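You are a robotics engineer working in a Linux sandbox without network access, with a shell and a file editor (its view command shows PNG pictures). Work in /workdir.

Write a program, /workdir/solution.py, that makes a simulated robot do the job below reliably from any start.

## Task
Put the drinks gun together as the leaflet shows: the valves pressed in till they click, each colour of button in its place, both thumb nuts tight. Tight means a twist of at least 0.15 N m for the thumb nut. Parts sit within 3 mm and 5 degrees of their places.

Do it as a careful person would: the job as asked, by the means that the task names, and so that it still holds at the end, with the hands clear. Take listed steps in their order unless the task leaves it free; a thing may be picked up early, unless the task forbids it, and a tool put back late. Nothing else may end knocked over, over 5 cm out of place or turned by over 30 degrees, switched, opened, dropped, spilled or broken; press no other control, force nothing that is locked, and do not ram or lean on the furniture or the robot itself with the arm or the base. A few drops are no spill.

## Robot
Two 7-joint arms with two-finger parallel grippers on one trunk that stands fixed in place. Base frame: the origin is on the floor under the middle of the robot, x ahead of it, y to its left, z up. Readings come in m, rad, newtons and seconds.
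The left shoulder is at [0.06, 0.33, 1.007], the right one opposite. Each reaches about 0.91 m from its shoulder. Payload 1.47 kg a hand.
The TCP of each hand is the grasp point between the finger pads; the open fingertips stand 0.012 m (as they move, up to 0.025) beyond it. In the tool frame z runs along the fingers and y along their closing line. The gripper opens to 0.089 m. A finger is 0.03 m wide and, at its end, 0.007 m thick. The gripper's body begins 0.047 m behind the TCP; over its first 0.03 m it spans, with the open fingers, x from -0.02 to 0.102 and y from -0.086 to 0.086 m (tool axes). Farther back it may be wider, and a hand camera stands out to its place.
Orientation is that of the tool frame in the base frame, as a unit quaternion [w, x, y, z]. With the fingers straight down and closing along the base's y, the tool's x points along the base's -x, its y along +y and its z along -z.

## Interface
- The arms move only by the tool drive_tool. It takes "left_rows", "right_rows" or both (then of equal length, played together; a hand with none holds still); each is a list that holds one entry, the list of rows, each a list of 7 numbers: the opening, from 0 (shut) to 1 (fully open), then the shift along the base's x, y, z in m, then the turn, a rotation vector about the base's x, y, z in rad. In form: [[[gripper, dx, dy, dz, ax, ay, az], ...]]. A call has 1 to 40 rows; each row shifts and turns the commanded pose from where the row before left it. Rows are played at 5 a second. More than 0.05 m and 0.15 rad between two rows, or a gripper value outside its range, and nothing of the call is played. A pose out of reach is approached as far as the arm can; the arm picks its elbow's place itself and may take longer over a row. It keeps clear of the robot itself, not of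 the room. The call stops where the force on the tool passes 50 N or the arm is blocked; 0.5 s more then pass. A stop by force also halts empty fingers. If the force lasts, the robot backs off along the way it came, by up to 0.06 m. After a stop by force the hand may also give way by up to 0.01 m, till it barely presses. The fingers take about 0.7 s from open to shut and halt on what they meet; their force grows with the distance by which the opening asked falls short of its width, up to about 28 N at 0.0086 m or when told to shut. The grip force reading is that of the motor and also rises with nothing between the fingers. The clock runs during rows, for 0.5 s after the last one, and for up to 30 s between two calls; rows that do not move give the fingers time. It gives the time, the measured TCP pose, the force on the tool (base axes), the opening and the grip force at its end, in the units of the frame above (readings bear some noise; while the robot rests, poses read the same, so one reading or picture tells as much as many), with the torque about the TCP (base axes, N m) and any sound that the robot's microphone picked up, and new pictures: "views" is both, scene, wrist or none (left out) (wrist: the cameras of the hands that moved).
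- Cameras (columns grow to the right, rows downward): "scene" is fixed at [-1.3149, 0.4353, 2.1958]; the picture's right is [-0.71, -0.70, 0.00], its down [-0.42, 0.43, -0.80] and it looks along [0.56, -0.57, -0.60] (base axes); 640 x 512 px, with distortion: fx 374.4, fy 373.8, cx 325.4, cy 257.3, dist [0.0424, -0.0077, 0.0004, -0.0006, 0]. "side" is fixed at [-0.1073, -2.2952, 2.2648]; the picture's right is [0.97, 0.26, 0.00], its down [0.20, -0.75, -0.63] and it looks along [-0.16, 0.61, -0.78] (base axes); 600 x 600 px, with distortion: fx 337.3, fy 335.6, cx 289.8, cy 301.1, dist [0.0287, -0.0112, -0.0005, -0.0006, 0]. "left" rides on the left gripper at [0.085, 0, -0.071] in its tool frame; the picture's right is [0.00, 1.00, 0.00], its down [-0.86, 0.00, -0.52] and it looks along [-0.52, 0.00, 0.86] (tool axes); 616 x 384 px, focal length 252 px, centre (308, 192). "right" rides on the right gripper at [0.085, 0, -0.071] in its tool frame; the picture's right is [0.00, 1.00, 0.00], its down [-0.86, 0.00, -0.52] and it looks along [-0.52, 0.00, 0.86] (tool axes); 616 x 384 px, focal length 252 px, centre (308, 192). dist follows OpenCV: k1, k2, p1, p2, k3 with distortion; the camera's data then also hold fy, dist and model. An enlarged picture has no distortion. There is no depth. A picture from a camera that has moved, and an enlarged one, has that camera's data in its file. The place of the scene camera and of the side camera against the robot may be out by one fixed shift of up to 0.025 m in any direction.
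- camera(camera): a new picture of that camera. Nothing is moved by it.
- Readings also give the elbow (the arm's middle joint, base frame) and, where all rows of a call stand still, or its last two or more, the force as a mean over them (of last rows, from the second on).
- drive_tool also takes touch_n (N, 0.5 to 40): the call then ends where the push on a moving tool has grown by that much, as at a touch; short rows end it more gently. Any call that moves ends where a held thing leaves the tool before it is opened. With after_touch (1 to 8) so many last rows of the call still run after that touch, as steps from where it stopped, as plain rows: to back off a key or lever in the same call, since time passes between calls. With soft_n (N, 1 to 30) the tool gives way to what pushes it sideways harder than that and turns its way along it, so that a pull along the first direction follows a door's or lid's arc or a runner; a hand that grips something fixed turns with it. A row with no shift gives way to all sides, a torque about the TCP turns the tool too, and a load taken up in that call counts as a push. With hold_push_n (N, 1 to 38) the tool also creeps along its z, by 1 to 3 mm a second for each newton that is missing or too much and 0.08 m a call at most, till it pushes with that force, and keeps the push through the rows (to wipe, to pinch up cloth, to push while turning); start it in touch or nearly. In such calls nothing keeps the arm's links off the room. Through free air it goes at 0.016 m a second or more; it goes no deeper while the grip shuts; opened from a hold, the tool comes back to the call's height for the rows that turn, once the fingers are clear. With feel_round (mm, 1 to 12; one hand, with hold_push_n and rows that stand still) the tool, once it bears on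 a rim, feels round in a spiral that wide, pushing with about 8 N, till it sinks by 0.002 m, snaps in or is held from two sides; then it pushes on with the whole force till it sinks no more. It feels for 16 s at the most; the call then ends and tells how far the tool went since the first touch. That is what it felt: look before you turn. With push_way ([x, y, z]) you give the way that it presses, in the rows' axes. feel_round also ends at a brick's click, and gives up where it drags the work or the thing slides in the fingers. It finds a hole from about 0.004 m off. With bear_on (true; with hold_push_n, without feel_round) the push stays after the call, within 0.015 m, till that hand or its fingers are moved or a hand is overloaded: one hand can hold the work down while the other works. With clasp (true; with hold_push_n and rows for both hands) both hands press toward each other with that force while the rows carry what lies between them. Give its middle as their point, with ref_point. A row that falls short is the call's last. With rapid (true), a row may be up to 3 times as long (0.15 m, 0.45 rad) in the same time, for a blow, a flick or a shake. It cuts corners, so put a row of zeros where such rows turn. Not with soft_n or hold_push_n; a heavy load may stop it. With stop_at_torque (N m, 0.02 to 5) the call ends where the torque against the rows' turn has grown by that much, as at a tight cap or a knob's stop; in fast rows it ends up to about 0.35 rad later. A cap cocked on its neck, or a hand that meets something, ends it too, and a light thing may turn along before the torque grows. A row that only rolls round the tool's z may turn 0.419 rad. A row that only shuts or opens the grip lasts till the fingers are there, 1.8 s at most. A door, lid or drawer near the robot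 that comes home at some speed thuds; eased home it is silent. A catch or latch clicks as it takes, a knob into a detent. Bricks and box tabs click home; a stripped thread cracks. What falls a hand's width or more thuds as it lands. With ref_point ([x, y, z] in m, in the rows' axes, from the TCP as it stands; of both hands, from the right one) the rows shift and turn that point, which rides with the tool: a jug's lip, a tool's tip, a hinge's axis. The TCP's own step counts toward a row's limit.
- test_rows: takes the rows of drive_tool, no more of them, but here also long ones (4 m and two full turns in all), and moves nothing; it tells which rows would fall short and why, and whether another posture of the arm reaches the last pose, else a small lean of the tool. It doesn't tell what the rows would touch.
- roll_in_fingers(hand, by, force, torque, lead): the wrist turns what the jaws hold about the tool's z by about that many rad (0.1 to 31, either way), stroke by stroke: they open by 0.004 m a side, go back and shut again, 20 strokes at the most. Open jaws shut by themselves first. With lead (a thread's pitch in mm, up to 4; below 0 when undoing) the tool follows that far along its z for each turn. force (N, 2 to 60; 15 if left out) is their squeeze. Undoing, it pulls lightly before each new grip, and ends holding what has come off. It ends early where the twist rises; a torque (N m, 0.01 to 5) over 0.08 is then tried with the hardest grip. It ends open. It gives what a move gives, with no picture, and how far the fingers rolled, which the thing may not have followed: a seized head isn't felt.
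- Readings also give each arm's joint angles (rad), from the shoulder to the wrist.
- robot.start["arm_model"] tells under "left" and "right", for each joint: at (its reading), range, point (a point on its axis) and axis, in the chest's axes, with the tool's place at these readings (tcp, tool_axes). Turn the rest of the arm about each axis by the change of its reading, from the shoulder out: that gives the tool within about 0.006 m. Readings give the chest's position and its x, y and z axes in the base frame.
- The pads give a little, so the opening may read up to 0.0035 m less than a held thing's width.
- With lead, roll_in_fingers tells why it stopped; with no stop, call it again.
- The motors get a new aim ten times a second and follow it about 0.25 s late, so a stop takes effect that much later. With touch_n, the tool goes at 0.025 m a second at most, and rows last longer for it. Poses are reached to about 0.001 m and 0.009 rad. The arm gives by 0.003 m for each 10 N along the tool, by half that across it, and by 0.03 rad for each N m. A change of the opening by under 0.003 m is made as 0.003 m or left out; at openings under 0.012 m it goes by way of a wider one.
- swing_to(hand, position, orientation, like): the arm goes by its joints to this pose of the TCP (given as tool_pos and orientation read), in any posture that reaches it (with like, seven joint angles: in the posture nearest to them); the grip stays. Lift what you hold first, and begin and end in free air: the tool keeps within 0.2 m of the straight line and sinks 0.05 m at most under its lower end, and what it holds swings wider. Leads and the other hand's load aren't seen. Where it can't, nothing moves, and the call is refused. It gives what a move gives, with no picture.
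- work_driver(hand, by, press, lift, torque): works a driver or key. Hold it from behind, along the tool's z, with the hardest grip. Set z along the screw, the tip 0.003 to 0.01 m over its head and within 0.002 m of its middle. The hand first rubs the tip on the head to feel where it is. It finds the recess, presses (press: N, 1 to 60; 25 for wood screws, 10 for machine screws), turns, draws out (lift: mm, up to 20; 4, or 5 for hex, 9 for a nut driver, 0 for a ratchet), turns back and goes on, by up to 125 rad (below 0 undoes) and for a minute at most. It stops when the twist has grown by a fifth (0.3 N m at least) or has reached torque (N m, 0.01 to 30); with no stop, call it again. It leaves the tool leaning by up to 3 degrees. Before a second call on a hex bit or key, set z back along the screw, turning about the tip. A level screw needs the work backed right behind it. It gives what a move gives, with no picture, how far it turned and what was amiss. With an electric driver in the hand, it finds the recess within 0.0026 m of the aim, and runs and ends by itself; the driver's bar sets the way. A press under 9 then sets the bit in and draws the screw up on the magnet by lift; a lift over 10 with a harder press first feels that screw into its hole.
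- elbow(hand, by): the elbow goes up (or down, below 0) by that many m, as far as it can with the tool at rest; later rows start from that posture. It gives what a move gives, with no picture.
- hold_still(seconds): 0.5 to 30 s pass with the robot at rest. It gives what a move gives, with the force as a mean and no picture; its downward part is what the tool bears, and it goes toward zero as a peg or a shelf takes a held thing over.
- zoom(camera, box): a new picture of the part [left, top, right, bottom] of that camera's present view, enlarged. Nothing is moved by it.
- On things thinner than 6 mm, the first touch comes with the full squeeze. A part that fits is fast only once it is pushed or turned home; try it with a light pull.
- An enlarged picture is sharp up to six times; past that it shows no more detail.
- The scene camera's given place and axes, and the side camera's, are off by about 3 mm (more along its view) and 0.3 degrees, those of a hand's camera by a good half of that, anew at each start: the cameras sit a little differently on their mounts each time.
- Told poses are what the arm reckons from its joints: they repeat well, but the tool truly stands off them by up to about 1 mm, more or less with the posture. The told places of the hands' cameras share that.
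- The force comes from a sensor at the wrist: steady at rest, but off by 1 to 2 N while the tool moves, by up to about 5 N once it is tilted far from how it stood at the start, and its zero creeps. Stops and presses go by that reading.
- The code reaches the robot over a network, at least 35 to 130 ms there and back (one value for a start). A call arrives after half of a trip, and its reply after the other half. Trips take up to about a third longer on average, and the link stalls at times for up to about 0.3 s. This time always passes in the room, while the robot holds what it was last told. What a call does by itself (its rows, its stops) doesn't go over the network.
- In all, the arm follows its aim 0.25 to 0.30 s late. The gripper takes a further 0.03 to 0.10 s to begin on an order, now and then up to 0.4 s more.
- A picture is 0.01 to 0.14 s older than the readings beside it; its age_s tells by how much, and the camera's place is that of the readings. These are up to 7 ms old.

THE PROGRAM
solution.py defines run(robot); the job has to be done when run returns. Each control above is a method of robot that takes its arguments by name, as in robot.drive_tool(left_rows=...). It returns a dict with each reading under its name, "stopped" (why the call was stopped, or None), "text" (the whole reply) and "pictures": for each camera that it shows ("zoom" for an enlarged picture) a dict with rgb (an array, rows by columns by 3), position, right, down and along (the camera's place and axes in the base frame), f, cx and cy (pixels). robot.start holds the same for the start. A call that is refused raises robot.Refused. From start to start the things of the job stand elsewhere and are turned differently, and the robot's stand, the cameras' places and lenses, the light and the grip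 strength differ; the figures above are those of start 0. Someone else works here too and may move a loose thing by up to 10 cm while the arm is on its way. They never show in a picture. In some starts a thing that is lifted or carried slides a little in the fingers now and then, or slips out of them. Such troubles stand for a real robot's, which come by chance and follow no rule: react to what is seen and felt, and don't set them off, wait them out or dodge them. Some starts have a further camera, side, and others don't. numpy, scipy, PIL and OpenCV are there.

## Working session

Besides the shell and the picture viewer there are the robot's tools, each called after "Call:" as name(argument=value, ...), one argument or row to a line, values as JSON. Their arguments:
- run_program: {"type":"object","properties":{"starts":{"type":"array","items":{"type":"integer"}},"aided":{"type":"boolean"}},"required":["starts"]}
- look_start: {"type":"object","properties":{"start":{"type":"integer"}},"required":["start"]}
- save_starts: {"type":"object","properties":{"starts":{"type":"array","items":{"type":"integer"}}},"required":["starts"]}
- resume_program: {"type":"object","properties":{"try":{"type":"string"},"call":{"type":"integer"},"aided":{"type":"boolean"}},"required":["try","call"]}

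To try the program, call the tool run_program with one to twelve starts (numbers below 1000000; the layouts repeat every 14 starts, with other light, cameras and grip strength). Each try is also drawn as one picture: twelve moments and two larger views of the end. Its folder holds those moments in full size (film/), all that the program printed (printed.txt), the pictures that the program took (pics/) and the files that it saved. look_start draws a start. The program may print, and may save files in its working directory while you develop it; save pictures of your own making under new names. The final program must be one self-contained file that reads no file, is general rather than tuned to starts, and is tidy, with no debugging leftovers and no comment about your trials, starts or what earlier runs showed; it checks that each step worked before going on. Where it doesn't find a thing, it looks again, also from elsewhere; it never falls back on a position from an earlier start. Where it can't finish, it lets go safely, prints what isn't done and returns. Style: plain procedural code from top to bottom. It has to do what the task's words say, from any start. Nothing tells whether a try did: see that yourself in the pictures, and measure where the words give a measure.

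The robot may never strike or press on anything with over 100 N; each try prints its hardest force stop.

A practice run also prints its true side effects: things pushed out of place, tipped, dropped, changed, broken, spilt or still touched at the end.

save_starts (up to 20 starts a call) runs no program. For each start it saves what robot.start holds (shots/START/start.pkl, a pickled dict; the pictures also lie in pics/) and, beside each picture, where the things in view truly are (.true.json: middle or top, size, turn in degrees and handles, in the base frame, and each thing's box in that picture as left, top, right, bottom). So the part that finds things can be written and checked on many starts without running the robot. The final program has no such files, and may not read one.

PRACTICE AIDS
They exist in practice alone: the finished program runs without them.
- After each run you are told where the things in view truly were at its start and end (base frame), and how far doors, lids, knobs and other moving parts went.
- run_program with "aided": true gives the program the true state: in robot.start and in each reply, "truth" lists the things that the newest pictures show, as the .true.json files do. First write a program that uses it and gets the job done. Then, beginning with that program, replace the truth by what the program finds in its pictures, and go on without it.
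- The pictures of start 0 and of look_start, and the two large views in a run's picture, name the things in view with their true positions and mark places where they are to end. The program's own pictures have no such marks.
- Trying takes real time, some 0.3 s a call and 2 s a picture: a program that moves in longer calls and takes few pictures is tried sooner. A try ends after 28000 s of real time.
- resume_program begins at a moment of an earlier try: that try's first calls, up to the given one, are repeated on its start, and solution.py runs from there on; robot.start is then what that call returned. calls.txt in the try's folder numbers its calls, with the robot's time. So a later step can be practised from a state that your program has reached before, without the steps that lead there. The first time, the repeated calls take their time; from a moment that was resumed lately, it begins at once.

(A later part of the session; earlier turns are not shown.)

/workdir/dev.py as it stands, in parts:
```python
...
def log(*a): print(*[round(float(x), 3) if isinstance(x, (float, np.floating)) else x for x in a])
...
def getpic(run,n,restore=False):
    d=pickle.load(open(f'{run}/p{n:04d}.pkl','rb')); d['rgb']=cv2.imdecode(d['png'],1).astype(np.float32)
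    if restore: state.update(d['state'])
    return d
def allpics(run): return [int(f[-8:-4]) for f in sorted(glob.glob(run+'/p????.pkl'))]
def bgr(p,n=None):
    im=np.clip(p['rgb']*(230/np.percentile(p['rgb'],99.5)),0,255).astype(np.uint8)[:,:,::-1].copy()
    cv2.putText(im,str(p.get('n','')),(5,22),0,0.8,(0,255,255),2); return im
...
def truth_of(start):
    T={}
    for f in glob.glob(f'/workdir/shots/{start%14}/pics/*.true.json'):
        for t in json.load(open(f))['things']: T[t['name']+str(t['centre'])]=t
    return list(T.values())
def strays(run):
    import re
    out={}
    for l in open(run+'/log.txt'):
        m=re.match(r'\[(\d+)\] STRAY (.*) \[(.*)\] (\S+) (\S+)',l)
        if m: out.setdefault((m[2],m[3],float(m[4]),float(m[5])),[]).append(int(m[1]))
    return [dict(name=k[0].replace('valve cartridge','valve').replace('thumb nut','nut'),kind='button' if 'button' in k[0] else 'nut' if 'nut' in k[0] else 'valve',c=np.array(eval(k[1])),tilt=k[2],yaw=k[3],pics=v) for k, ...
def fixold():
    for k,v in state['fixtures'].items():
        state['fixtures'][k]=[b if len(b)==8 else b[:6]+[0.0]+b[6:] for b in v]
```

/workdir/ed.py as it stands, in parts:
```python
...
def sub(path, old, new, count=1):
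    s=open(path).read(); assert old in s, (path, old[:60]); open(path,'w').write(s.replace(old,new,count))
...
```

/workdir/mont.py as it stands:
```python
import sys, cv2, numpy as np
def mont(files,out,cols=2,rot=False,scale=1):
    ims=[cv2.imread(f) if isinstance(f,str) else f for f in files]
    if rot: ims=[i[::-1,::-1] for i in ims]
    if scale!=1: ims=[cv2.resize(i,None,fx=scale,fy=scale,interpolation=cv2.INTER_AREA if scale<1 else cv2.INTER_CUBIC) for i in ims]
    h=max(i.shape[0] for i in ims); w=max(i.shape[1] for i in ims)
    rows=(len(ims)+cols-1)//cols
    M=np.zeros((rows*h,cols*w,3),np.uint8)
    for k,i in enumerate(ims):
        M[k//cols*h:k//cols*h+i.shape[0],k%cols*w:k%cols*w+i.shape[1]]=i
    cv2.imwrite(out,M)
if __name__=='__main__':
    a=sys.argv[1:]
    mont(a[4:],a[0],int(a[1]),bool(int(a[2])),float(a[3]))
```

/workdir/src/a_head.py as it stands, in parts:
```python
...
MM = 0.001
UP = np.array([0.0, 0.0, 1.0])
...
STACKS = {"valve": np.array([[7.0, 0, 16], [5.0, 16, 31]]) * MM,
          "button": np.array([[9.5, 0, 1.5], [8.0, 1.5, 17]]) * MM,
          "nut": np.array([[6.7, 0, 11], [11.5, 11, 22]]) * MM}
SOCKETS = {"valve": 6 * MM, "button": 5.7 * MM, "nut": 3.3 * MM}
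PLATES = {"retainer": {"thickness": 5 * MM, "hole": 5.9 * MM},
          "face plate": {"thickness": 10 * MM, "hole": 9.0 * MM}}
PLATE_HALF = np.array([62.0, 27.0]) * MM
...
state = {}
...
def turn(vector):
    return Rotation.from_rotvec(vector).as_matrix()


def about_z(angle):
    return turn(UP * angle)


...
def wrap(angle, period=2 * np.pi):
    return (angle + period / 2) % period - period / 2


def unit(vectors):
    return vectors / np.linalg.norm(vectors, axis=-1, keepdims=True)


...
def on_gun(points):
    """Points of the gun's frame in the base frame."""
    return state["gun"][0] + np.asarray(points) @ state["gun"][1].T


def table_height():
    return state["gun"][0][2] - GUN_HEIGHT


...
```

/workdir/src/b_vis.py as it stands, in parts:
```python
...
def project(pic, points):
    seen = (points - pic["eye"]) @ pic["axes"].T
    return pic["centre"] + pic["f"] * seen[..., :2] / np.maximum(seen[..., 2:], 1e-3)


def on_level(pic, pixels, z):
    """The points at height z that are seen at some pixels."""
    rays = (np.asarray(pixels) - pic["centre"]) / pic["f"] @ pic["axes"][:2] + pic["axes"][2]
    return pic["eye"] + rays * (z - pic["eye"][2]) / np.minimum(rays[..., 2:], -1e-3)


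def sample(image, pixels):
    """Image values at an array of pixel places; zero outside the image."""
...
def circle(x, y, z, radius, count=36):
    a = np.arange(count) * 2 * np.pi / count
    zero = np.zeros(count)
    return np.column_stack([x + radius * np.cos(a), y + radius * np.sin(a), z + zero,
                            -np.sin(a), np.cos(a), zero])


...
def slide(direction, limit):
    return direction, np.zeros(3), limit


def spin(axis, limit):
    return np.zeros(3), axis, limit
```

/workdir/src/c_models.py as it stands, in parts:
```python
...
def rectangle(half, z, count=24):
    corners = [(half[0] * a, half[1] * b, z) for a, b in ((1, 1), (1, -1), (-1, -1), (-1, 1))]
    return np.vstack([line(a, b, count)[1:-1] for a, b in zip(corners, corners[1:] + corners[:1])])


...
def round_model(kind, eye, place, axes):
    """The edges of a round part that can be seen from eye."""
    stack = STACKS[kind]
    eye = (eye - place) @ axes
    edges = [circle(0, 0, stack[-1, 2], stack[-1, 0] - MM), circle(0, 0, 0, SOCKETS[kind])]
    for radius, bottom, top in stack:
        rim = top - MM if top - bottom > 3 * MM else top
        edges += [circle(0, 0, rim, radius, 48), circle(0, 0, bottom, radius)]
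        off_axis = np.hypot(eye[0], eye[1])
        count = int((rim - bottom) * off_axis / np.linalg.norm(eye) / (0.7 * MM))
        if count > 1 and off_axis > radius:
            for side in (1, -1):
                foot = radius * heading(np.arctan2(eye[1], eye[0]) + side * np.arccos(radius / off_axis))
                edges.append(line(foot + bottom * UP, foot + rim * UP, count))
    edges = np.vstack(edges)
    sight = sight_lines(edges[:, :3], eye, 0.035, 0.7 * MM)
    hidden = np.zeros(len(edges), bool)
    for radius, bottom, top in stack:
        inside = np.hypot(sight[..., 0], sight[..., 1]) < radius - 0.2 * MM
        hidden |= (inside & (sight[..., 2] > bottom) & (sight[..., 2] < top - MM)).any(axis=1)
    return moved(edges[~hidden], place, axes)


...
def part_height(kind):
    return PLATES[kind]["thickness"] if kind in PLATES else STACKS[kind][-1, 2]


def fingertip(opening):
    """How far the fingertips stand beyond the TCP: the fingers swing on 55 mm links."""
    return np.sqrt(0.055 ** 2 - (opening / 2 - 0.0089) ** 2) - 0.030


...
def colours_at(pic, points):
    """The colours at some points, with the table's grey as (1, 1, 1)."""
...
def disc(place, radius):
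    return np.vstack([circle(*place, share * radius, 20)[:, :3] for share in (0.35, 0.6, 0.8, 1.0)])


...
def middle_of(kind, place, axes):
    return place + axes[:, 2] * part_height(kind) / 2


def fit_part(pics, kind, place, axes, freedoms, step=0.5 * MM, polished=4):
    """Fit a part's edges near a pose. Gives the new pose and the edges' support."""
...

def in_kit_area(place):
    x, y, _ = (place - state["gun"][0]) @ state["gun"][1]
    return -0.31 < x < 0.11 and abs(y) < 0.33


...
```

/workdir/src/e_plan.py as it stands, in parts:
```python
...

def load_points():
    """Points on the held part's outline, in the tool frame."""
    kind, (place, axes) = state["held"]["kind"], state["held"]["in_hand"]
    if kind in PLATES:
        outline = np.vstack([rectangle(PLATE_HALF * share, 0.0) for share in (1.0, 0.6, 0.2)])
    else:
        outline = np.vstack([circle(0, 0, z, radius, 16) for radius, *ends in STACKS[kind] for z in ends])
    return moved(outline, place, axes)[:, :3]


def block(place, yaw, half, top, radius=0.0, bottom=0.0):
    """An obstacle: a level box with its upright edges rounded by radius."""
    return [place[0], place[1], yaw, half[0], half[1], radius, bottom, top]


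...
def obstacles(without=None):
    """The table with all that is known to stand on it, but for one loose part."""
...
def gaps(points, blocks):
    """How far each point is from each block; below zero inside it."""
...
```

```bash
cd /workdir && cat build.py ed.py devhooks.py dev.py L show.py; ls runs | tail -30
```

```text
import sys, glob
src=''.join(open(f).read() for f in sorted(glob.glob('src/*.py')))
if sys.argv[1]=='final':
    src=''.join(l for l in src.splitlines(True) if '#DEV' not in l)
else:
    src+=open('devhooks.py').read()
    if sys.argv[1]!='dev': src+=''.join(open(a).read() for a in sys.argv[1:])
open('solution.py','w').write(src)
compile(src,'solution.py','exec')
import re
def sub(path, old, new, count=1):
    s=open(path).read(); assert old in s, (path, old[:60]); open(path,'w').write(s.replace(old,new,count))
def block(path, name, new):
    s=open(path).read()
    m=re.search(r'^def '+name+r'\(.*?(?=^def |^# -----|\Z)', s, re.S|re.M); assert m,(path,name)
    tail='\n\n\n' if m.end()<len(s) else '\n'
    open(path,'w').write(s[:m.start()]+(new.strip('\n')+tail if new else '')+s[m.end():])

# ---- dev hooks
import pickle as _pk, re as _re, time as _time
np.set_printoptions(precision=2, suppress=True, linewidth=200)
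_N = [0]; _T = [None]; _LOG = open('log.txt', 'w')
def log(*a):
    print(f"[{_N[0]}]", *[round(float(x), 3) if isinstance(x, (float, np.floating)) else x for x in a], file=_LOG, flush=True)
def trace(control, arguments, reply):
    _N[0] += 1
    if 'truth' in reply: _T[0] = reply['truth']
    if control in ('zoom', 'camera'): return
    hands = [h for h in HANDS if h + '_rows' in arguments or arguments.get('hand') == h] or (list(HANDS) if control == 'hold_still' else [])
    extra = [l for l in reply['text'].split('\n') if not _re.match(r'(clock|left_|right_|chest|(left|right) joints allow)', l)]
    opts = {k: v for k, v in arguments.items() if not k.endswith('_rows') and k not in ('hand','like','position','orientation')}
    extra = [l for l in extra if not l.startswith('stops so far')]
    newkeys = [k for k in reply if not _re.match(r'(clock|left|right|chest|text|stopped|pictures|truth|stops|heard)', k)]
    if newkeys: extra.append(str({k: reply[k] for k in newkeys}))
    if control == 'test_rows':
        log('  test', extra); return
    for h in hands:
        log(' ', control[:5], h[0], len(arguments.get(h + '_rows', [[]])[0]), opts or '', 't', reply['clock'], np.array(reply[h + '_tool_pos']) * 1000, 'F', reply.get(h + '_mean force', reply[h + '_contact_force']), 'M', reply[h + '_moment'], 'w', round(reply[h + '_opening'] * 1000, 1), reply[h + '_gripper_force'], 'j', np.array(reply[h + '_joint angles']), _re.sub(r'; the commanded pose now.*got','',' | '.join(extra)).replace('the force on the tool changed by as much as was asked','touch'))
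def keep(pic):
    d = {k: v for k, v in pic.items() if k != 'rgb'}
    d['png'] = cv2.imencode('.png', pic['rgb'].astype(np.uint8))[1]
    d['state'] = {k: v for k, v in state.items() if k not in ('robot', 'reading', 'tiles')}
    pic['n'] = d['n'] = _N[0]; d['truth'] = _T[0]
    _pk.dump(d, open(f'p{_N[0]:04d}.pkl', 'wb'))

def checkpoint(name):
    log('CHECKPOINT', name)
    _pk.dump((_N[0], {k: v for k, v in state.items() if k != 'robot'}), open(f'cp_{name}.pkl', 'wb'))
def restore(robot, run, name):
    n, d = _pk.load(open(f'/workdir/runs/{run}/cp_{name}.pkl', 'rb')); _N[0] = n
    state.update(d); state['robot'] = robot
E3 = np.eye(3)
def restore_at(robot, run, name, n, **jaws):
    restore(robot, run, name); _N[0] = n; state['reading'] = robot.start
    for h in HANDS: state['aim'][h] = pose(h)
    state['jaws'].update(jaws)
def snapshot():
    r = state['robot'].camera(camera='side' if 'side' in state['robot'].start['pictures'] else 'scene'); _N[0] += 1
    if 'truth' in r:
        log('TRUTH', *[f"{t['name'][:6]}{t['centre']}t{t['tilt']}y{t['yaw']}" for t in r['truth']])
import glob, pickle, numpy as np, cv2
from mont import mont
for f in sorted(glob.glob('/workdir/src/*.py')): exec(compile(open(f).read(),f,'exec'),globals())
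def draw(pic,model,col=(0,255,0),im=None,s=1):
    if im is None:
        im=np.clip(pic['rgb']*(220/np.percentile(pic['rgb'],99.5)),0,255).astype(np.uint8)[:,:,::-1].copy()
        if s!=1: im=cv2.resize(im,None,fx=s,fy=s,interpolation=cv2.INTER_CUBIC)
    for u,v in project(pic,model[:,:3]):
        cv2.circle(im,(int(((u+.5)*s-.5)*16),int(((v+.5)*s-.5)*16)),10,col,-1,cv2.LINE_AA,4)
    return im
state['told_mount']={'left':np.array([84.25,0.43,-70.88])*MM,'right':np.array([86.57,1.16,-70.34])*MM}
state['mount']=dict(state['told_mount'])
def prep(raw,h,opening=0.0887):
    p=prepared(raw,h); p['opening']=opening; return p
def calib(d,h):
    state['mount'][h]=state['told_mount'][h]
    p=prep(d[h+'_fingers'],h)
    sh,_,v=fit_edges([(p,moved(finger_model(),p["tcp"],p["tool"]))],p['tcp'],[slide(a,0.006) for a in p['tool'].T],step=0.8*MM)
    state['mount'][h]=state['told_mount'][h]-p['tool'].T@sh
    return v
E3=np.eye(3)
def log(*a): print(*[round(float(x), 3) if isinstance(x, (float, np.floating)) else x for x in a])
np.set_printoptions(precision=2, suppress=True, linewidth=200)
def lastrun(s=''):
    return sorted(glob.glob(f'/workdir/runs/*start{s}' if s!='' else '/workdir/runs/*'))[-1]
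def getpic(run,n,restore=False):
    d=pickle.load(open(f'{run}/p{n:04d}.pkl','rb')); d['rgb']=cv2.imdecode(d['png'],1).astype(np.float32)
    if restore: state.update(d['state'])
    return d
def allpics(run): return [int(f[-8:-4]) for f in sorted(glob.glob(run+'/p????.pkl'))]
def bgr(p,n=None):
    im=np.clip(p['rgb']*(230/np.percentile(p['rgb'],99.5)),0,255).astype(np.uint8)[:,:,::-1].copy()
    cv2.putText(im,str(p.get('n','')),(5,22),0,0.8,(0,255,255),2); return im
import json
def truth_of(start):
    T={}
    for f in glob.glob(f'/workdir/shots/{start%14}/pics/*.true.json'):
        for t in json.load(open(f))['things']: T[t['name']+str(t['centre'])]=t
    return list(T.values())
def strays(run):
    import re
    out={}
    for l in open(run+'/log.txt'):
        m=re.match(r'\[(\d+)\] STRAY (.*) \[(.*)\] (\S+) (\S+)',l)
        if m: out.setdefault((m[2],m[3],float(m[4]),float(m[5])),[]).append(int(m[1]))
    return [dict(name=k[0].replace('valve cartridge','valve').replace('thumb nut','nut'),kind='button' if 'button' in k[0] else 'nut' if 'nut' in k[0] else 'valve',c=np.array(eval(k[1])),tilt=k[2],yaw=k[3],pics=v) for k,v in out.items()]
def fixold():
    for k,v in state['fixtures'].items():
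        state['fixtures'][k]=[b if len(b)==8 else b[:6]+[0.0]+b[6:] for b in v]
#!/bin/bash
# L [run dir] : compact log
R=${1:-$(ls -d /workdir/runs/* | tail -1)}
sed -E 's/ j \[[^]]*\]//; s/  +/ /g' $R/log.txt
from dev import *
import sys
run=sys.argv[1] if sys.argv[1].startswith('runs') else lastrun('' if sys.argv[1]=='-' else sys.argv[1])
ns=[int(a) for a in sys.argv[4:]] or allpics(run)
print(run,ns)
mont([bgr(getpic(run,n)) for n in ns],'pics/m.png',int(sys.argv[2]),False,float(sys.argv[3]))
008_start0
009_start0
010_start0
011_start0
012_start0
013_start0
014_start0
015_start0
016_start0
017_start0
018_start0
019_start0
020_start14
020_start15
020_start16
020_start17
020_start18
020_start27
021_start14
021_start15
021_start16
021_start17
021_start19
021_start27
022_start14
022_start15
022_start18
022_start19
022_start20
022_start27
```

View /workdir/start0/pics/000_right.png

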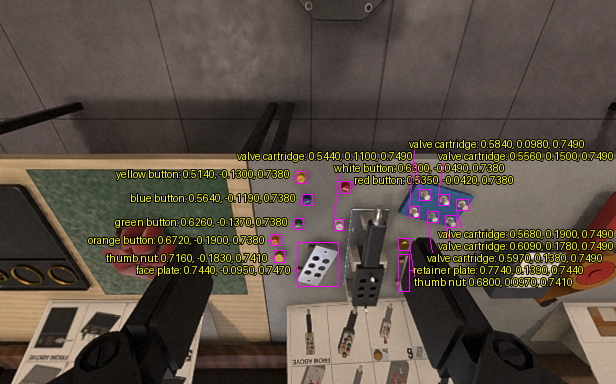

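```bash
cd /workdir && cat x11.py t8.py t9.py mont.py; ls runs/021_start14 | head -50; python3 -c "
from dev import *
for t in truth_of(0): print(t)
"
```

```text
def run(robot):
    begin(robot); find_gun(); feel_gun_height(); survey()
    rng = np.random.default_rng(int(abs(robot.start['left_tool_pos'][1]) * 1e4))
    gy = yaw_of(state['gun'][1])
    if abs(gy) < 0.2:
        use('right')
        for x in (-0.02, -0.15):
            try:
                axes = leaning(gy + 1.2, 1.3)
                travel('right', (on_gun([x - 0.03, -0.13, 0.0]), axes)); look('right'); look('right', on_gun([x, 0, -0.04]), 0.12)
            except Trouble as t: log('side', t)
    first = {id(p): p for p in state['loose']}
    parts = [p for p in state['loose'] if p['kind'] not in PLATES]
    rng.shuffle(parts)
    for part in parts[:10]:
        try:
            kind = part['kind']
            plan = best_plan(part, [(STUDS[0] if kind == 'nut' else BORES[rng.integers(6)]) + SEAT_HEIGHTS[kind] * UP])
            take(part, plan); hand = plan['hand']
            goal = raised(seat_pose(plan), 0.04 - plan['seat'][2]); start = state['aim'][hand]
            mid = between(start, goal, 0.4); mid = (np.append(mid[0][:2], goal[0][2]), mid[1])
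            rows = rows_through(hand, [mid, goal], 0.03); k = rng.integers(len(rows) + 1)
            rows += [row(hand)] * 2
            rows = [r if i < k else [0.45] + r[1:] for i, r in enumerate(rows)]
            state['jaws'][hand] = 0.45 * FULL_OPENING; state['held'] = None
            log('DROP', part['name'], k, len(rows)); play(hand, rows)
        except Trouble as t:
            log('TROUBLE', t); state['held'] = None
            set_jaws(state['working'], 0.04); go(state['working'], raised(pose(state['working']), 0.06))
    call('hold_still', seconds=3)
    log('SURVEY2'); things = {}
    for x, y in ((-0.015, -0.125), (-0.195, -0.125), (-0.195, 0.125), (-0.015, 0.125)):
        point = on_gun([x, y, -GUN_HEIGHT]); hand = look_down(point, 0.3, gy)
        for args in ((point, 0.26), ()):
            look(hand, *args)
            for t in _T[0]: things[t['name'] + str(t['centre'])] = t
    for t in things.values():
        if not any(w in t['name'] for w in ('button', 'valve cart', 'nut')): continue
        c = np.array(t['centre'])
        if c[2] < 0.7 or any(np.linalg.norm((c - p['pose'][0])[:2]) < 0.004 for p in first.values()): continue
        side = np.sign((c - state['gun'][0]) @ state['gun'][1][:, 1])
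        for off in ((0.0, 0.03), (-0.04, 0.1)):
            try:
                hand = look_down(c + state['gun'][1] @ [off[0], side * off[1], 0], 0.2, gy, hand)
                look(hand, c + rng.normal(0, 0.003, 3), 0.07); log('STRAY', t['name'], t['centre'], t['tilt'], t['yaw'])
            except Trouble as e: log('view', e)
from dev import *
import time
for s,ns in ((14,(12,14,16,18)),(15,(12,14,16,18)),(16,(12,14,16,18)),(17,(12,14,16,18)),(18,(12,14,16,18)),(27,(12,))):
    T=truth_of(s); good={}; bad=[]; t0=time.time()
    for n in ns:
        p=getpic(f'runs/020_start{s}',n,True)
        for f in round_parts_in(p):
            pl=f['pose'][0]; m=[t for t in T if np.hypot(*(pl[:2]-t['centre'][:2]))<0.005 and f['name'].split()[0] in t['name']]
            ev=evenness(p,f['kind'],pl)
            if m:
                t=m[0]
                good.setdefault(f['name'][:2]+str(T.index(t)),[]).append(f"{f['support']:.2f}/{ev:.1f}"[1:])
            elif f['support']>0.42 and ev>0.55: bad.append(f"{f['name'][:3]}@{n}({pl[0]*1000:.0f},{pl[1]*1000:.0f}){f['support']:.2f}/{ev:.2f}")
    print(s,len(good),' '.join(k+':'+','.join(v) for k,v in good.items())); print('    ',' '.join(bad))
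from dev import *
import time,sys
p=getpic('runs/020_start14',12,True)
for s in range(14):
    T=truth_of(s); gy=np.radians(45) if s==13 else 0
    state.update(fixtures={},loose=[],held=None,built=[],working='left',gun=(np.array([0.5238,0.5445,0.8035]) if s==13 else np.array([0.755,0.015,0.8035]),about_z(gy)))
    for t in T:
        kind=[k for k in GRIPS if k in t['name']][0]
        note_part({'kind':kind,'name':t['name'] if kind=='button' else kind,'pose':(np.array([*t['centre'][:2],t['foot_top_z'][0]]),about_z(np.radians(t['yaw']+90)) if kind not in('valve','nut') else E3)})
    steps = [("valve", [bore]) for bore in BORES] + [("retainer", [np.zeros(3)])]+[(f"{colour} button", [bore]) for colour, bore in zip(LEAFLET_COLOURS, BORES)]+[("face plate", [np.zeros(3)]), ("nut", STUDS), ("nut", STUDS)]
    out=[]
    for name,places in steps:
        part=loose_part(name); kind=part['kind']
        seats=[pl+SEAT_HEIGHTS[kind]*UP for pl in places]; seats=[seat for seat in seats if not any(np.allclose(seat, s) for k, s in state["built"] if k == kind)]
        plans=sorted((pl for h in HANDS for pl in plans_for(part,seats,h)),key=lambda p:p['cost'])
        if not plans: out.append(name+' NONE'); state['built'].append((kind,seats[0])); continue
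        pl=plans[0]
        out.append(f"{pl['hand'][0]}{pl['cost']:.0f}"+('' if pl['straight'] or kind!='button' else '*')+(f"{pl['style']}g{room(hand_points(GRIPS[kind]['take']),pl['pick'],obstacles(part))*1000:.0f}" if kind in PLATES else ''))
        state['working']=pl['hand']; state['loose']=[p for p in state['loose'] if p is not part]; state['built'].append((kind,pl['seat']))
    print(s,*out)
import sys, cv2, numpy as np
def mont(files,out,cols=2,rot=False,scale=1):
    ims=[cv2.imread(f) if isinstance(f,str) else f for f in files]
    if rot: ims=[i[::-1,::-1] for i in ims]
    if scale!=1: ims=[cv2.resize(i,None,fx=scale,fy=scale,interpolation=cv2.INTER_AREA if scale<1 else cv2.INTER_CUBIC) for i in ims]
    h=max(i.shape[0] for i in ims); w=max(i.shape[1] for i in ims)
    rows=(len(ims)+cols-1)//cols
    M=np.zeros((rows*h,cols*w,3),np.uint8)
    for k,i in enumerate(ims):
        M[k//cols*h:k//cols*h+i.shape[0],k%cols*w:k%cols*w+i.shape[1]]=i
    cv2.imwrite(out,M)
if __name__=='__main__':
    a=sys.argv[1:]
    mont(a[4:],a[0],int(a[1]),bool(int(a[2])),float(a[3]))
calls.txt
cp_b1.pkl
cp_b10.pkl
cp_b11.pkl
cp_b12.pkl
cp_b13.pkl
cp_b14.pkl
cp_b15.pkl
cp_b16.pkl
cp_b2.pkl
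cp_b3.pkl
cp_b4.pkl
cp_b5.pkl
cp_b6.pkl
cp_b7.pkl
cp_b8.pkl
cp_b9.pkl
film
film.png
log.txt
p0005.pkl
p0006.pkl
p0009.pkl
p0015.pkl
p0018.pkl
p0021.pkl
p0024.pkl
p0028.pkl
p0031.pkl
p0038.pkl
p0058.pkl
p0062.pkl
p0069.pkl
p0089.pkl
p0093.pkl
p0100.pkl
p0120.pkl
p0124.pkl
p0131.pkl
p0150.pkl
p0154.pkl
p0161.pkl
p0182.pkl
p0186.pkl
p0193.pkl
p0212.pkl
p0218.pkl
p0219.pkl
p0222.pkl
p0229.pkl
{'name': 'red button', 'centre': [0.535, -0.042, 0.738], 'size': [0.019, 0.018, 0.017], 'yaw': -108.0, 'tilt': 0, 'foot_top_z': [0.73, 0.747], 'box': [201, 188, 212, 199]}
{'name': 'yellow button', 'centre': [0.514, -0.13, 0.738], 'size': [0.019, 0.018, 0.017], 'yaw': -64.0, 'tilt': 0, 'foot_top_z': [0.73, 0.747], 'box': [153, 178, 167, 190]}
{'name': 'green button', 'centre': [0.626, -0.137, 0.738], 'size': [0.019, 0.018, 0.017], 'yaw': -82.0, 'tilt': 0, 'foot_top_z': [0.73, 0.747], 'box': [166, 223, 178, 234]}
{'name': 'orange button', 'centre': [0.672, -0.19, 0.738], 'size': [0.019, 0.018, 0.017], 'yaw': -81.0, 'tilt': 0, 'foot_top_z': [0.73, 0.747], 'box': [149, 239, 161, 249]}
{'name': 'white button', 'centre': [0.63, -0.049, 0.738], 'size': [0.019, 0.018, 0.017], 'yaw': -108.0, 'tilt': 0, 'foot_top_z': [0.73, 0.747], 'box': [207, 224, 218, 235]}
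{'name': 'blue button', 'centre': [0.564, -0.119, 0.738], 'size': [0.019, 0.018, 0.017], 'yaw': -62.0, 'tilt': 0, 'foot_top_z': [0.73, 0.747], 'box': [167, 200, 179, 211]}
{'name': 'retainer plate', 'centre': [0.774, 0.139, 0.744], 'size': [0.054, 0.124, 0.005], 'yaw': -87.0, 'tilt': 0, 'foot_top_z': [0.742, 0.747], 'box': [285, 258, 311, 295]}
{'name': 'face plate', 'centre': [0.744, -0.095, 0.747], 'size': [0.054, 0.124, 0.01], 'yaw': -112.0, 'tilt': 0, 'foot_top_z': [0.742, 0.752], 'box': [204, 250, 218, 274]}
{'name': 'valve cartridge', 'centre': [0.568, 0.19, 0.749], 'size': [0.014, 0.014, 0.031], 'yaw': -107.0, 'tilt': 0, 'foot_top_z': [0.734, 0.765], 'box': [318, 206, 325, 217]}
{'name': 'valve cartridge', 'centre': [0.556, 0.15, 0.749], 'size': [0.014, 0.014, 0.031], 'yaw': -107.0, 'tilt': 0, 'foot_top_z': [0.734, 0.765], 'box': [298, 201, 305, 212]}
{'name': 'valve cartridge', 'centre': [0.544, 0.11, 0.749], 'size': [0.014, 0.014, 0.031], 'yaw': -107.0, 'tilt': 0, 'foot_top_z': [0.734, 0.765], 'box': [278, 196, 285, 207]}
{'name': 'valve cartridge', 'centre': [0.609, 0.178, 0.749], 'size': [0.014, 0.014, 0.031], 'yaw': -107.0, 'tilt': 0, 'foot_top_z': [0.734, 0.765], 'box': [312, 221, 319, 232]}
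{'name': 'valve cartridge', 'centre': [0.597, 0.138, 0.749], 'size': [0.014, 0.014, 0.031], 'yaw': -107.0, 'tilt': 0, 'foot_top_z': [0.734, 0.765], 'box': [293, 217, 300, 228]}
{'name': 'valve cartridge', 'centre': [0.584, 0.098, 0.749], 'size': [0.014, 0.014, 0.031], 'yaw': -107.0, 'tilt': 0, 'foot_top_z': [0.734, 0.765], 'box': [273, 212, 281, 223]}
{'name': 'thumb nut', 'centre': [0.68, 0.097, 0.741], 'size': [0.023, 0.023, 0.022], 'yaw': -66.0, 'tilt': 0, 'foot_top_z': [0.73, 0.752], 'box': [274, 243, 284, 255]}
{'name': 'thumb nut', 'centre': [0.716, -0.183, 0.741], 'size': [0.023, 0.023, 0.022], 'yaw': -116.0, 'tilt': 0, 'foot_top_z': [0.73, 0.752], 'box': [155, 254, 168, 266]}
```

```bash
cd /workdir && cat > t11.py <<'E'
from dev import *
import sys
ims=[]
for s in (14,15,19,20,27):
    run=f'runs/022_start{s}'
    for t in strays(run):
        p=getpic(run,t['pics'][0],True)
        g=(t['c']-state['gun'][0])@state['gun'][1]*1000
        print(s,t['name'],np.round(g),t['tilt'],t['yaw'],t['pics'])
        if t['kind']=='valve' or t['kind']=='nut':
            ims.append(bgr(p)[42:342,158:458])
mont(ims[:18],'pics/m.png',6,False,0.8)
E
python3 t11.py
```

```text
14 green button [21. 17.  8.] 0.0 -86.0 [142, 145]
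14 orange button [-12.  74. -66.] 180.0 109.0 [148, 151]
14 white button [-6.  9.  8.] 0.0 -87.0 [154, 157]
14 blue button [-159. -125.  -65.] 95.0 0.0 [160, 163]
14 valve [-208.  234.  -68.] 90.0 -12.0 [168]
14 valve [ 31. -10.   6.] 93.0 -79.0 [171, 174]
14 valve [-96.  60. -68.] 90.0 -152.0 [177, 180]
14 valve [-112.   95.  -68.] 90.0 -123.0 [183, 186]
14 nut [-49.  68. -63.] 0.0 -67.0 [189, 192]
14 nut [ -81. -156.  -63.] 180.0 -159.0 [195, 198]
15 red button [-28. -77. -43.] 0.0 -89.0 [145, 148]
15 yellow button [-162.  -92.  -64.] 98.0 -147.0 [151, 154]
15 green button [-216.  -91.  -65.] 180.0 167.0 [157, 160]
15 blue button [-109. -155.  -65.] 0.0 -160.0 [163, 166]
15 valve [-177.  110.  -44.] 0.0 -112.0 [169, 172]
15 valve [-22. -19. -62.] 90.0 174.0 [175, 178]
15 valve [-146.  127.  -67.] 90.0 -9.0 [181, 184]
15 valve [-105.   42.  -62.] 69.0 -173.0 [187, 190]
15 nut [ 47. -22.  12.] 0.0 -89.0 [193, 196]
19 red button [-262. -159.  -65.] 95.0 -26.0 [142, 145]
19 green button [-5.  1.  8.] 0.0 -91.0 [148, 151]
19 orange button [-31. -92. -66.] 180.0 -120.0 [154, 157]
19 white button [-99. -68. -66.] 180.0 -180.0 [160, 163]
19 blue button [-55. -63. -66.] 0.0 -95.0 [166, 169]
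19 valve [ 90.  94. -68.] 90.0 160.0 [172, 175]
19 valve [-39.  67. -68.] 90.0 57.0 [178, 181]
19 valve [-186.   45.  -68.] 90.0 106.0 [184, 187]
19 valve [-85. 110. -51.] 90.0 153.0 [190, 193]
19 nut [ 68. 160. -63.] 0.0 -94.0 [196, 199]
19 nut [ 16. -74. -64.] 68.0 -95.0 [202, 205]
20 red button [-187.  -41.  -65.] 95.0 40.0 [142, 145]
20 yellow button [-128. -142.  -66.] 0.0 -58.0 [148, 151]
20 green button [-99. -77. -66.] 0.0 -75.0 [154, 157]
20 white button [-84. -67. -65.] 95.0 -132.0 [160, 163]
20 blue button [-179. -141.  -65.] 95.0 -88.0 [166, 169]
20 valve [-90.  48. -68.] 90.0 89.0 [172, 175]
20 valve [-75.  -5. -63.] 90.0 -165.0 [178, 181]
20 valve [-113.  -13.  -63.] 90.0 74.0 [184, 187]
20 valve [ 59.  86. -68.] 90.0 -94.0 [190, 193]
20 valve [-187.  110.  -54.] 90.0 -124.0 [196, 199]
27 white button [ 19.  52. -65.] 95.0 -149.0 [143, 146]
27 blue button [-55. -87. -65.] 95.0 -127.0 [149, 154]
27 valve [-28.  54. -68.] 90.0 130.0 [157, 160]
27 valve [-157.  113.  -45.] 0.0 -47.0 [163]
27 valve [-166.   98.  -54.] 90.0 -109.0 [168]
27 valve [-23.  -8.   6.] 94.0 54.0 [171, 174]
27 valve [ 33.  61. -68.] 90.0 88.0 [177, 180]
27 valve [-141.   97.  -55.] 0.0 -43.0 [183]
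27 nut [39. 14. 11.] 90.0 -95.0 [186, 189]
```

View /workdir/pics/m.png

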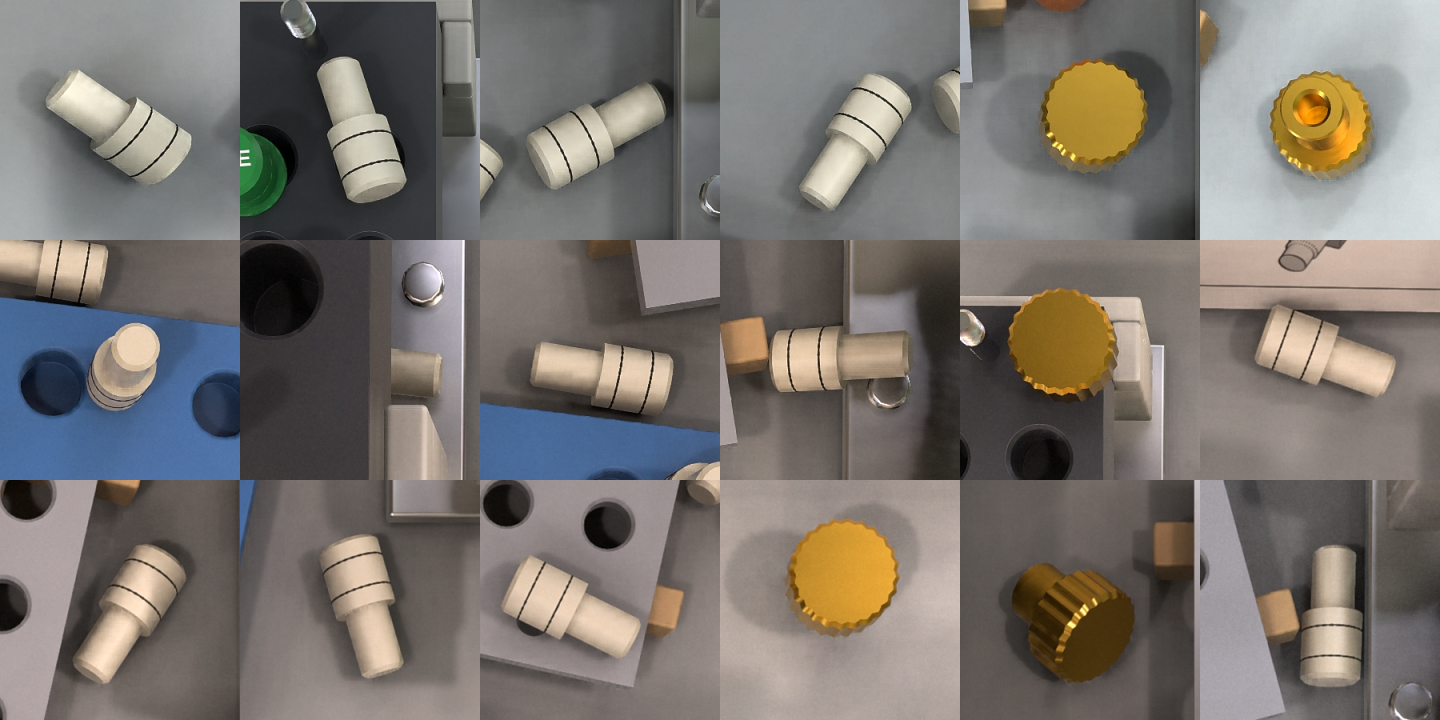

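```bash
cd /workdir && grep -n "SURVEY2" runs/022_start*/log.txt; python3 - <<'E'
from dev import *
for s in (14,15,19,20,27):
    run=f'runs/022_start{s}'; ns=allpics(run)
    n0=int([l for l in open(run+'/log.txt') if 'SURVEY2' in l][0].split(']')[0][1:])
    tiles=[n for n in ns if n>n0][:8:2]
    P=[getpic(run,n,True) for n in tiles]
    print(s,tiles,[n for n in ns if n<40])
    for t in strays(run):
        o=[]
        for p in P:
            px=project(p,t['c'])
            if (px>0).all() and px[0]<616 and px[1]<384:
                c=colours_at(p,disc(t['c'],0.004)); h,sa,v=cv2.cvtColor(np.float32([c]),cv2.COLOR_RGB2HSV)[0].T
                o.append(f"h{np.median(h):.0f} s{np.median(sa):.2f} v{np.median(v):.2f}")
        if t['kind']!='button' or 'white' in t['name']: print('  ',t['name'],o)
E
```

```text
runs/022_start14/log.txt:129:[123] SURVEY2
runs/022_start15/log.txt:131:[125] SURVEY2
runs/022_start18/log.txt:130:[124] SURVEY2
runs/022_start19/log.txt:128:[122] SURVEY2
runs/022_start20/log.txt:128:[122] SURVEY2
runs/022_start27/log.txt:135:[124] SURVEY2
14 [126, 130, 134, 138] [5, 6, 9, 15, 18, 21, 24, 27, 28, 31, 32, 36]
   white button ['h24 s0.06 v1.65', 'h25 s0.04 v1.69']
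   valve ['h40 s0.12 v1.80']
   valve ['h38 s0.13 v1.61', 'h43 s0.14 v1.12']
   valve ['h37 s0.15 v1.11', 'h37 s0.16 v1.34', 'h38 s0.13 v1.70', 'h39 s0.14 v1.59']
   valve ['h39 s0.14 v1.55', 'h38 s0.14 v1.86']
   nut ['h243 s0.07 v0.42', 'h40 s0.76 v1.20']
   nut ['h36 s0.94 v0.34', 'h39 s0.77 v1.08']
15 [128, 130, 134, 138] [5, 6, 9, 15, 18, 21, 24, 29, 30, 33, 34, 38]
   valve ['h54 s0.08 v0.85', 'h67 s0.10 v1.29', 'h44 s0.11 v1.40']
   valve ['h39 s0.16 v0.74']
   valve ['h42 s0.14 v1.25', 'h61 s0.11 v2.05', 'h46 s0.11 v1.64']
   valve ['h317 s0.03 v0.51', 'h217 s0.08 v0.53', 'h43 s0.15 v1.46']
   nut ['h44 s0.85 v0.61']
19 [125, 127, 131, 135] [5, 6, 9, 15, 18, 21, 24, 27, 28, 31, 32, 36]
   white button ['h24 s0.09 v0.60', 'h25 s0.10 v0.50', 'h28 s0.09 v1.15', 'h73 s0.05 v1.61']
   valve ['h35 s0.15 v1.40']
   valve ['h274 s0.05 v0.39', 'h40 s0.15 v1.53', 'h50 s0.14 v1.55']
   valve ['h214 s0.13 v0.57', 'h214 s0.14 v0.64', 'h43 s0.15 v1.68', 'h50 s0.13 v1.77']
   valve ['h35 s0.15 v1.18', 'h42 s0.15 v1.78', 'h53 s0.13 v1.66']
   nut ['h40 s0.79 v0.97']
   nut ['h41 s0.73 v1.12']
20 [125, 127, 131, 135] [5, 6, 9, 15, 18, 21, 24, 29, 30, 33, 34, 38]
   white button ['h26 s0.05 v1.23', 'h15 s0.04 v1.35', 'h69 s0.04 v2.05', 'h48 s0.04 v1.66']
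   valve ['h191 s0.07 v0.41', 'h54 s0.10 v0.50', 'h44 s0.15 v1.32']
   valve ['h43 s0.11 v0.37', 'h47 s0.12 v0.39', 'h49 s0.15 v0.91', 'h39 s0.07 v0.40']
   valve ['h42 s0.11 v0.52', 'h43 s0.08 v0.65', 'h51 s0.13 v1.08', 'h281 s0.03 v0.34']
   valve ['h40 s0.13 v1.50']
   valve ['h38 s0.11 v1.48', 'h51 s0.13 v1.93', 'h45 s0.13 v1.67']
27 [127, 131, 135, 139] [5, 6, 9, 15, 18, 21, 24, 28, 37]
   white button ['h315 s0.12 v0.07', 'h34 s0.05 v1.27']
   valve ['h263 s0.04 v0.36', 'h46 s0.11 v0.72']
   valve ['h42 s0.12 v1.61']
   valve ['h43 s0.13 v1.59']
   valve ['h45 s0.11 v1.49', 'h44 s0.10 v1.23']
   valve ['h247 s0.05 v0.38', 'h42 s0.16 v1.16']
   valve ['h41 s0.13 v1.28']
   nut ['h40 s0.80 v0.94', 'h43 s0.71 v1.21']
```

```bash
cd /workdir && python3 - <<'E'
from ed import *
sub('src/a_head.py','''SOCKETS = {"valve": 6 * MM, "button": 5.7 * MM, "nut": 3.3 * MM}
''','''RINGS = {"valve": np.array([[6.0, 0], [7, 5], [7, 11]]) * MM,  # further circles that show: radius, height
         "button": np.array([[5.7, 0]]) * MM, "nut": np.array([[3.3, 0]]) * MM}
''')
sub('src/a_head.py','''STUDS = ''','''TINTS = {  # hue and its spread, least and most saturation, least brightness; all against the table's grey
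    "valve": (46, 20, 0.08, 0.25, 0.6), "nut": (40, 14, 0.6, 1, 0.2), "white button": (0, 180, 0, 0.12, 1.15),
    "red button": (350, 20, 0.4, 1, 0.2), "orange button": (21, 11, 0.6, 1, 0.3), "yellow button": (53, 21, 0.5, 1, 0.3),
    "green button": (128, 52, 0.35, 1, 0.15), "blue button": (235, 50, 0.4, 1, 0.15)}
STUDS = ''')
sub('src/c_models.py','''    edges = [circle(0, 0, stack[-1, 2], stack[-1, 0] - MM), circle(0, 0, 0, SOCKETS[kind])]
''','''    edges = [circle(0, 0, z, radius) for radius, z in [*RINGS[kind], (stack[-1, 0] - MM, stack[-1, 2])]]
''')
block('src/c_models.py','colours_at','''
def greyed(pic):
    """The picture's colours with the table's grey as (1, 1, 1)."""
    if "greyed" not in pic:
        pixels = pic["rgb"][::4, ::4].reshape(-1, 3)
        top = pixels.max(axis=1)
        dull = pixels[(top - pixels.min(axis=1) < 0.25 * top) & (top > 0.6 * np.median(top)) & (top < 245)]
        pic["greyed"] = pic["rgb"] / (np.median(dull if len(dull) > 50 else pixels, axis=0) + 1)
    return pic["greyed"]


def colours_at(pic, points):
    return sample(greyed(pic), project(pic, points))


def likeness(pic, name):
    """For each pixel, whether it has the colour of the part of this name."""
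    middle, spread, palest, deepest, darkest = TINTS[name]
    hue, saturation, value = cv2.split(cv2.cvtColor(cv2.GaussianBlur(greyed(pic), (0, 0), 1.2), cv2.COLOR_RGB2HSV))
    return np.float32((np.abs(wrap(hue - middle, 360)) <= spread) & (value > darkest)
                      & (saturation >= palest) & (saturation <= deepest))


def novelty(pic, before):
    """For each pixel, from 0 to 1, how far it differs from an earlier picture taken from the same place."""
    now, old = (np.log(cv2.GaussianBlur(greyed(each), (0, 0), 1.0) + 0.15) for each in (pic, before))
    rows, columns = np.indices(now.shape[:2])
    old = sample(old, project(before, on_level(pic, np.dstack([columns, rows]), table_height())))
    near = np.ones((5, 5), np.uint8)
    return np.clip(np.maximum(now - cv2.dilate(old, near), cv2.erode(old, near) - now).max(axis=2) / 0.15, 0, 1)
''')
E
cat > src/g_stray.py <<'E'


# ---------------------------------------------------------------- parts that have fallen

def kind_of(name):
    return "button" if name.endswith("button") else name


def standing_parts():
    """The kind and pose of each part that is known to be loose or built in."""
    return ([(part["kind"], *part["pose"]) for part in state["loose"]]
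            + [(kind, on_gun(seat), state["gun"][1]) for kind, seat in state["built"]])


def suspects(name, views):
    """Points, the likeliest first, where the colour of a part has turned up that no known part explains."""
    blocks, found = obstacles(), []
    for pic, before in views:
        score = likeness(pic, name) * (0.25 + 0.75 * novelty(pic, before))
        for kind, place, axes in standing_parts():
            if kind in STACKS:
                outline = project(pic, place + 1.15 * part_points(kind) @ axes.T).clip(-9999, 9999)
                cv2.fillConvexPoly(score, cv2.convexHull(np.int32(outline)), 0)
        score = cv2.GaussianBlur(score, (0, 0), 5 * MM * pic["f"] / (pic["eye"][2] - table_height()))
        rows, columns = np.nonzero((score == maximum_filter(score, 21)) & (score > 0.1))
        for value, *pixel in sorted(zip(score[rows, columns], columns, rows), reverse=True)[:8]:
            ray = np.linspace(on_level(pic, pixel, table_height() + 0.12), on_level(pic, pixel, table_height()), 120)
            clear = np.minimum.accumulate(gaps(ray, blocks).min(axis=1))
            found += [(value, ray[np.argmax(clear < gap)]) for gap in (7 * MM, 2 * MM)]
    points = []
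    for value, point in sorted(found, key=lambda entry: -entry[0]):
        if in_kit_area(point, 0.1) and all(np.linalg.norm(point - other) > 0.018 for other in points):
            points.append(point)
    return points


def tipped(yaw, tilt):
    """The axes of a round part whose top has fallen by tilt toward yaw."""
    return about_z(yaw) @ turn([0, tilt, 0])


def fit_stray(pics, name, point):
    """Fit a round part in any attitude near a point to two pictures. Gives its pose and how well it fits."""
    kind, ray = kind_of(name), unit(point - pics[0]["eye"])
    side = unit(np.cross(ray, pics[1]["eye"] - point))
    frame = side, np.cross(ray, side), ray
    attitudes = [tipped(yaw, np.radians(tilt)) for tilt, count in ((0, 1), (35, 10), (68, 20), (92, 24), (115, 20),
                                                                   (145, 10), (180, 1))
                 for yaw in np.arange(count) * 2 * np.pi / count]
    masks = [likeness(pic, name) for pic in pics]

    def judged(count, start, limits, spins=0.0, **options):
        freedoms = [slide(way, limit * MM) for way, limit in zip(frame, limits) if limit]
        freedoms += [spin(axis, spins) for axis in start[1].T[:2] if spins]
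        (place, axes), support = fit_part(pics[:count], kind, *start, freedoms, **options)
        inner = middle_of(kind, place, axes) + 0.6 * (part_points(kind) - UP * part_height(kind) / 2) @ axes.T
        filled = np.mean([sample(mask, project(pic, inner)) for pic, mask in zip(pics[:count], masks)])
        return (place, axes), support * min(1.0, 0.5 + 0.7 * filled)

    def best(fits, count):
        return [found for found, _ in sorted(fits, key=lambda fit: -fit[1])[:count]]

    fits = [judged(1, (point - middle_of(kind, 0, axes), axes), (15, 15, 0), step=1.3 * MM, polished=0)
            for axes in attitudes]
    fits = [judged(2, start, (2, 2, 18), step=1.3 * MM, polished=0) for start in best(fits, 20)]
    fits = [judged(2, start, (1, 1, 2.5), 0.2, step=1.2 * MM, polished=1) for start in best(fits, 6)]
    return judged(2, best(fits, 1)[0], (0.6, 0.6, 1.2), 0.06, step=0.6 * MM, polished=2)
E
python3 - <<'E'
import os; os.chdir('/workdir')
from ed import *
block('src/c_models.py','in_kit_area','''
def in_kit_area(place, margin=0.0):
    x, y, _ = (place - state["gun"][0]) @ state["gun"][1]
    return -0.31 < x < 0.11 + margin and abs(y) < 0.33 + margin
''')
sub('src/c_models.py','''def fingertip(opening):''','''def part_points(kind):
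    """Points on a part's outline, in its own frame."""
    if kind in PLATES:
        return np.vstack([rectangle(PLATE_HALF * share, 0.0) for share in (1.0, 0.6, 0.2)])[:, :3]
    return np.vstack([circle(0, 0, z, radius, 16) for radius, *ends in STACKS[kind] for z in ends])[:, :3]


def fingertip(opening):''')
block('src/e_plan.py','load_points','''
def load_points():
    """Points on the held part's outline, in the tool frame."""
    place, axes = state["held"]["in_hand"]
    return place + part_points(state["held"]["kind"]) @ axes.T
''')
E
cat > t12.py <<'E'
from dev import *
import sys,time
# suspects ranks
for s in (14,15,19,20,27):
    run=f'runs/022_start{s}'; ns=allpics(run)
    n0=int([l for l in open(run+'/log.txt') if 'SURVEY2' in l][0].split(']')[0][1:])
    def tilesafter(n0):
        out=[]
        for n in ns:
            if n>n0:
                p=getpic(run,n)
                if 280<p['f']<500 and len(out)<4: out.append(p)
        return out
    B=[getpic(run,n) for n in (15,18,21,24)]; P=tilesafter(n0); getpic(run,P[0]['n'],True); fixold()
    S=strays(run); t0=time.time()
    for name in sorted({t['name'] for t in S}):
        pts=suspects(name,list(zip(P,B)))
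        o=[]
        for k,q in enumerate(pts[:9]):
            d=[(np.linalg.norm(q-t['c'])) for t in S if t['name']==name]
            o.append(f"{min(d)*1000:.0f}" if min(d)<0.025 else '-')
        miss=[np.round((t['c']-state['gun'][0])*1000) for t in S if t['name']==name and min([np.linalg.norm(q-t['c']) for q in pts[:9]]+[1])>0.018]
        print(s,name,len(pts),*o,'MISS' if miss else '',*miss)
    print(time.time()-t0)
E
python3 t12.py
```

```text
14 blue button 9 - - - - 3 - - - - 
14 green button 4 4 - - - 
14 nut 4 6 5 - 17 
14 orange button 3 4 - - 
14 valve 22 6 - 10 7 5 - - - - 
14 white button 22 6 - - - - - - - - 
1.4685299396514893
15 blue button 10 - - - - - 3 - - - 
15 green button 5 3 - - - - 
15 nut 3 12 - - 
15 red button 1 4 
15 valve 28 7 5 12 - - - - 7 - 
15 yellow button 3 - - 4 
1.270387887954712
19 blue button 7 - - - - - 10 - 
19 green button 4 5 - - - 
19 nut 3 7 6 - 
19 orange button 1 2 
19 red button 1 3 
19 valve 30 7 6 4 5 - - 19 - - 
19 white button 28 - - - - - - - - - MISS [-99. -68. -66.]
1.4525837898254395
20 blue button 8 - - - - - - 4 - 
20 green button 4 6 - - - 
20 red button 2 3 - 
20 valve 30 6 4 12 - 9 3 - - - 
20 white button 26 11 - - - - - - - - 
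20 yellow button 1 3 
1.305846929550171
27 blue button 7 - - 3 - - - - 
27 nut 2 5 - 
27 valve 21 6 - 7 - - 12 - - - MISS [-191.  -32.  -45.] [-187.  -49.  -54.] [-168.  -32.  -55.]
27 white button 16 - - - - - - - - - MISS [-24.  50. -65.]
0.565387487411499
```

```bash
cd /workdir && python3 - <<'E'
from ed import *
sub('src/g_stray.py','''        score = likeness(pic, name) * (0.25 + 0.75 * novelty(pic, before))
''','''        alike, blur = likeness(pic, name), 4.5 * MM * pic["f"] / (pic["eye"][2] - table_height())
        score = alike * (0.4 + 0.6 * novelty(pic, before))
''')
sub('src/g_stray.py','''cv2.GaussianBlur(score, (0, 0), 5 * MM * pic["f"] / (pic["eye"][2] - table_height()))''','''cv2.GaussianBlur(score, (0, 0), blur) - 0.7 * cv2.GaussianBlur(alike, (0, 0), 3 * blur)''')
sub('src/g_stray.py','(score > 0.1)','(score > 0.06)')
E
python3 t12.py; cat > t13.py <<'E'
from dev import *
ims=[]
for s,n,b in ((19,131,18),(19,135,24),(27,139,24),(27,135,21)):
    run=f'runs/022_start{s}'; B=getpic(run,b); p=getpic(run,n,True); fixold()
    im=bgr(p); l=likeness(p,'white button'); v=likeness(p,'valve'); nv=novelty(p,B)
    ims+= [im,np.uint8(np.dstack([l,v,nv])*255)]
mont(ims,'pics/m.png',4,False,0.6)
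E
python3 t13.py
```

```text
14 blue button 7 3 - - - - - - 
14 green button 4 6 - - - 
14 nut 6 5 6 - 17 - - 
14 orange button 3 4 - - 
14 valve 24 8 - 9 6 - 6 14 - - 
14 white button 24 6 - - - - - - - - 
1.5098791122436523
15 blue button 11 3 - - - - - - - - 
15 green button 7 3 - - - - - - 
15 nut 3 - 10 - 
15 red button 1 4 
15 valve 32 6 8 12 - 7 - - - - 
15 yellow button 4 4 - - - 
1.504617691040039
19 blue button 9 - - - - 8 - - - - 
19 green button 7 6 - - - - - - 
19 nut 3 7 7 - 
19 orange button 1 2 
19 red button 1 3 
19 valve 29 5 7 6 - - 19 5 - - 
19 white button 27 - - - - - 11 - - - 
1.7718701362609863
20 blue button 8 - 4 - - - - - - 
20 green button 5 6 - - - - 
20 red button 2 3 - 
20 valve 29 7 6 13 10 3 - - - - 
20 white button 28 11 - - - - - - - - 
20 yellow button 1 3 
1.5079286098480225
27 blue button 7 3 - - - - - - 
27 nut 3 9 16 - 
27 valve 22 10 - 8 10 - - 12 - - MISS [-191.  -32.  -45.] [-187.  -49.  -54.] [-168.  -32.  -55.]
27 white button 21 - - - - - - - 3 - 
0.6695911884307861
```

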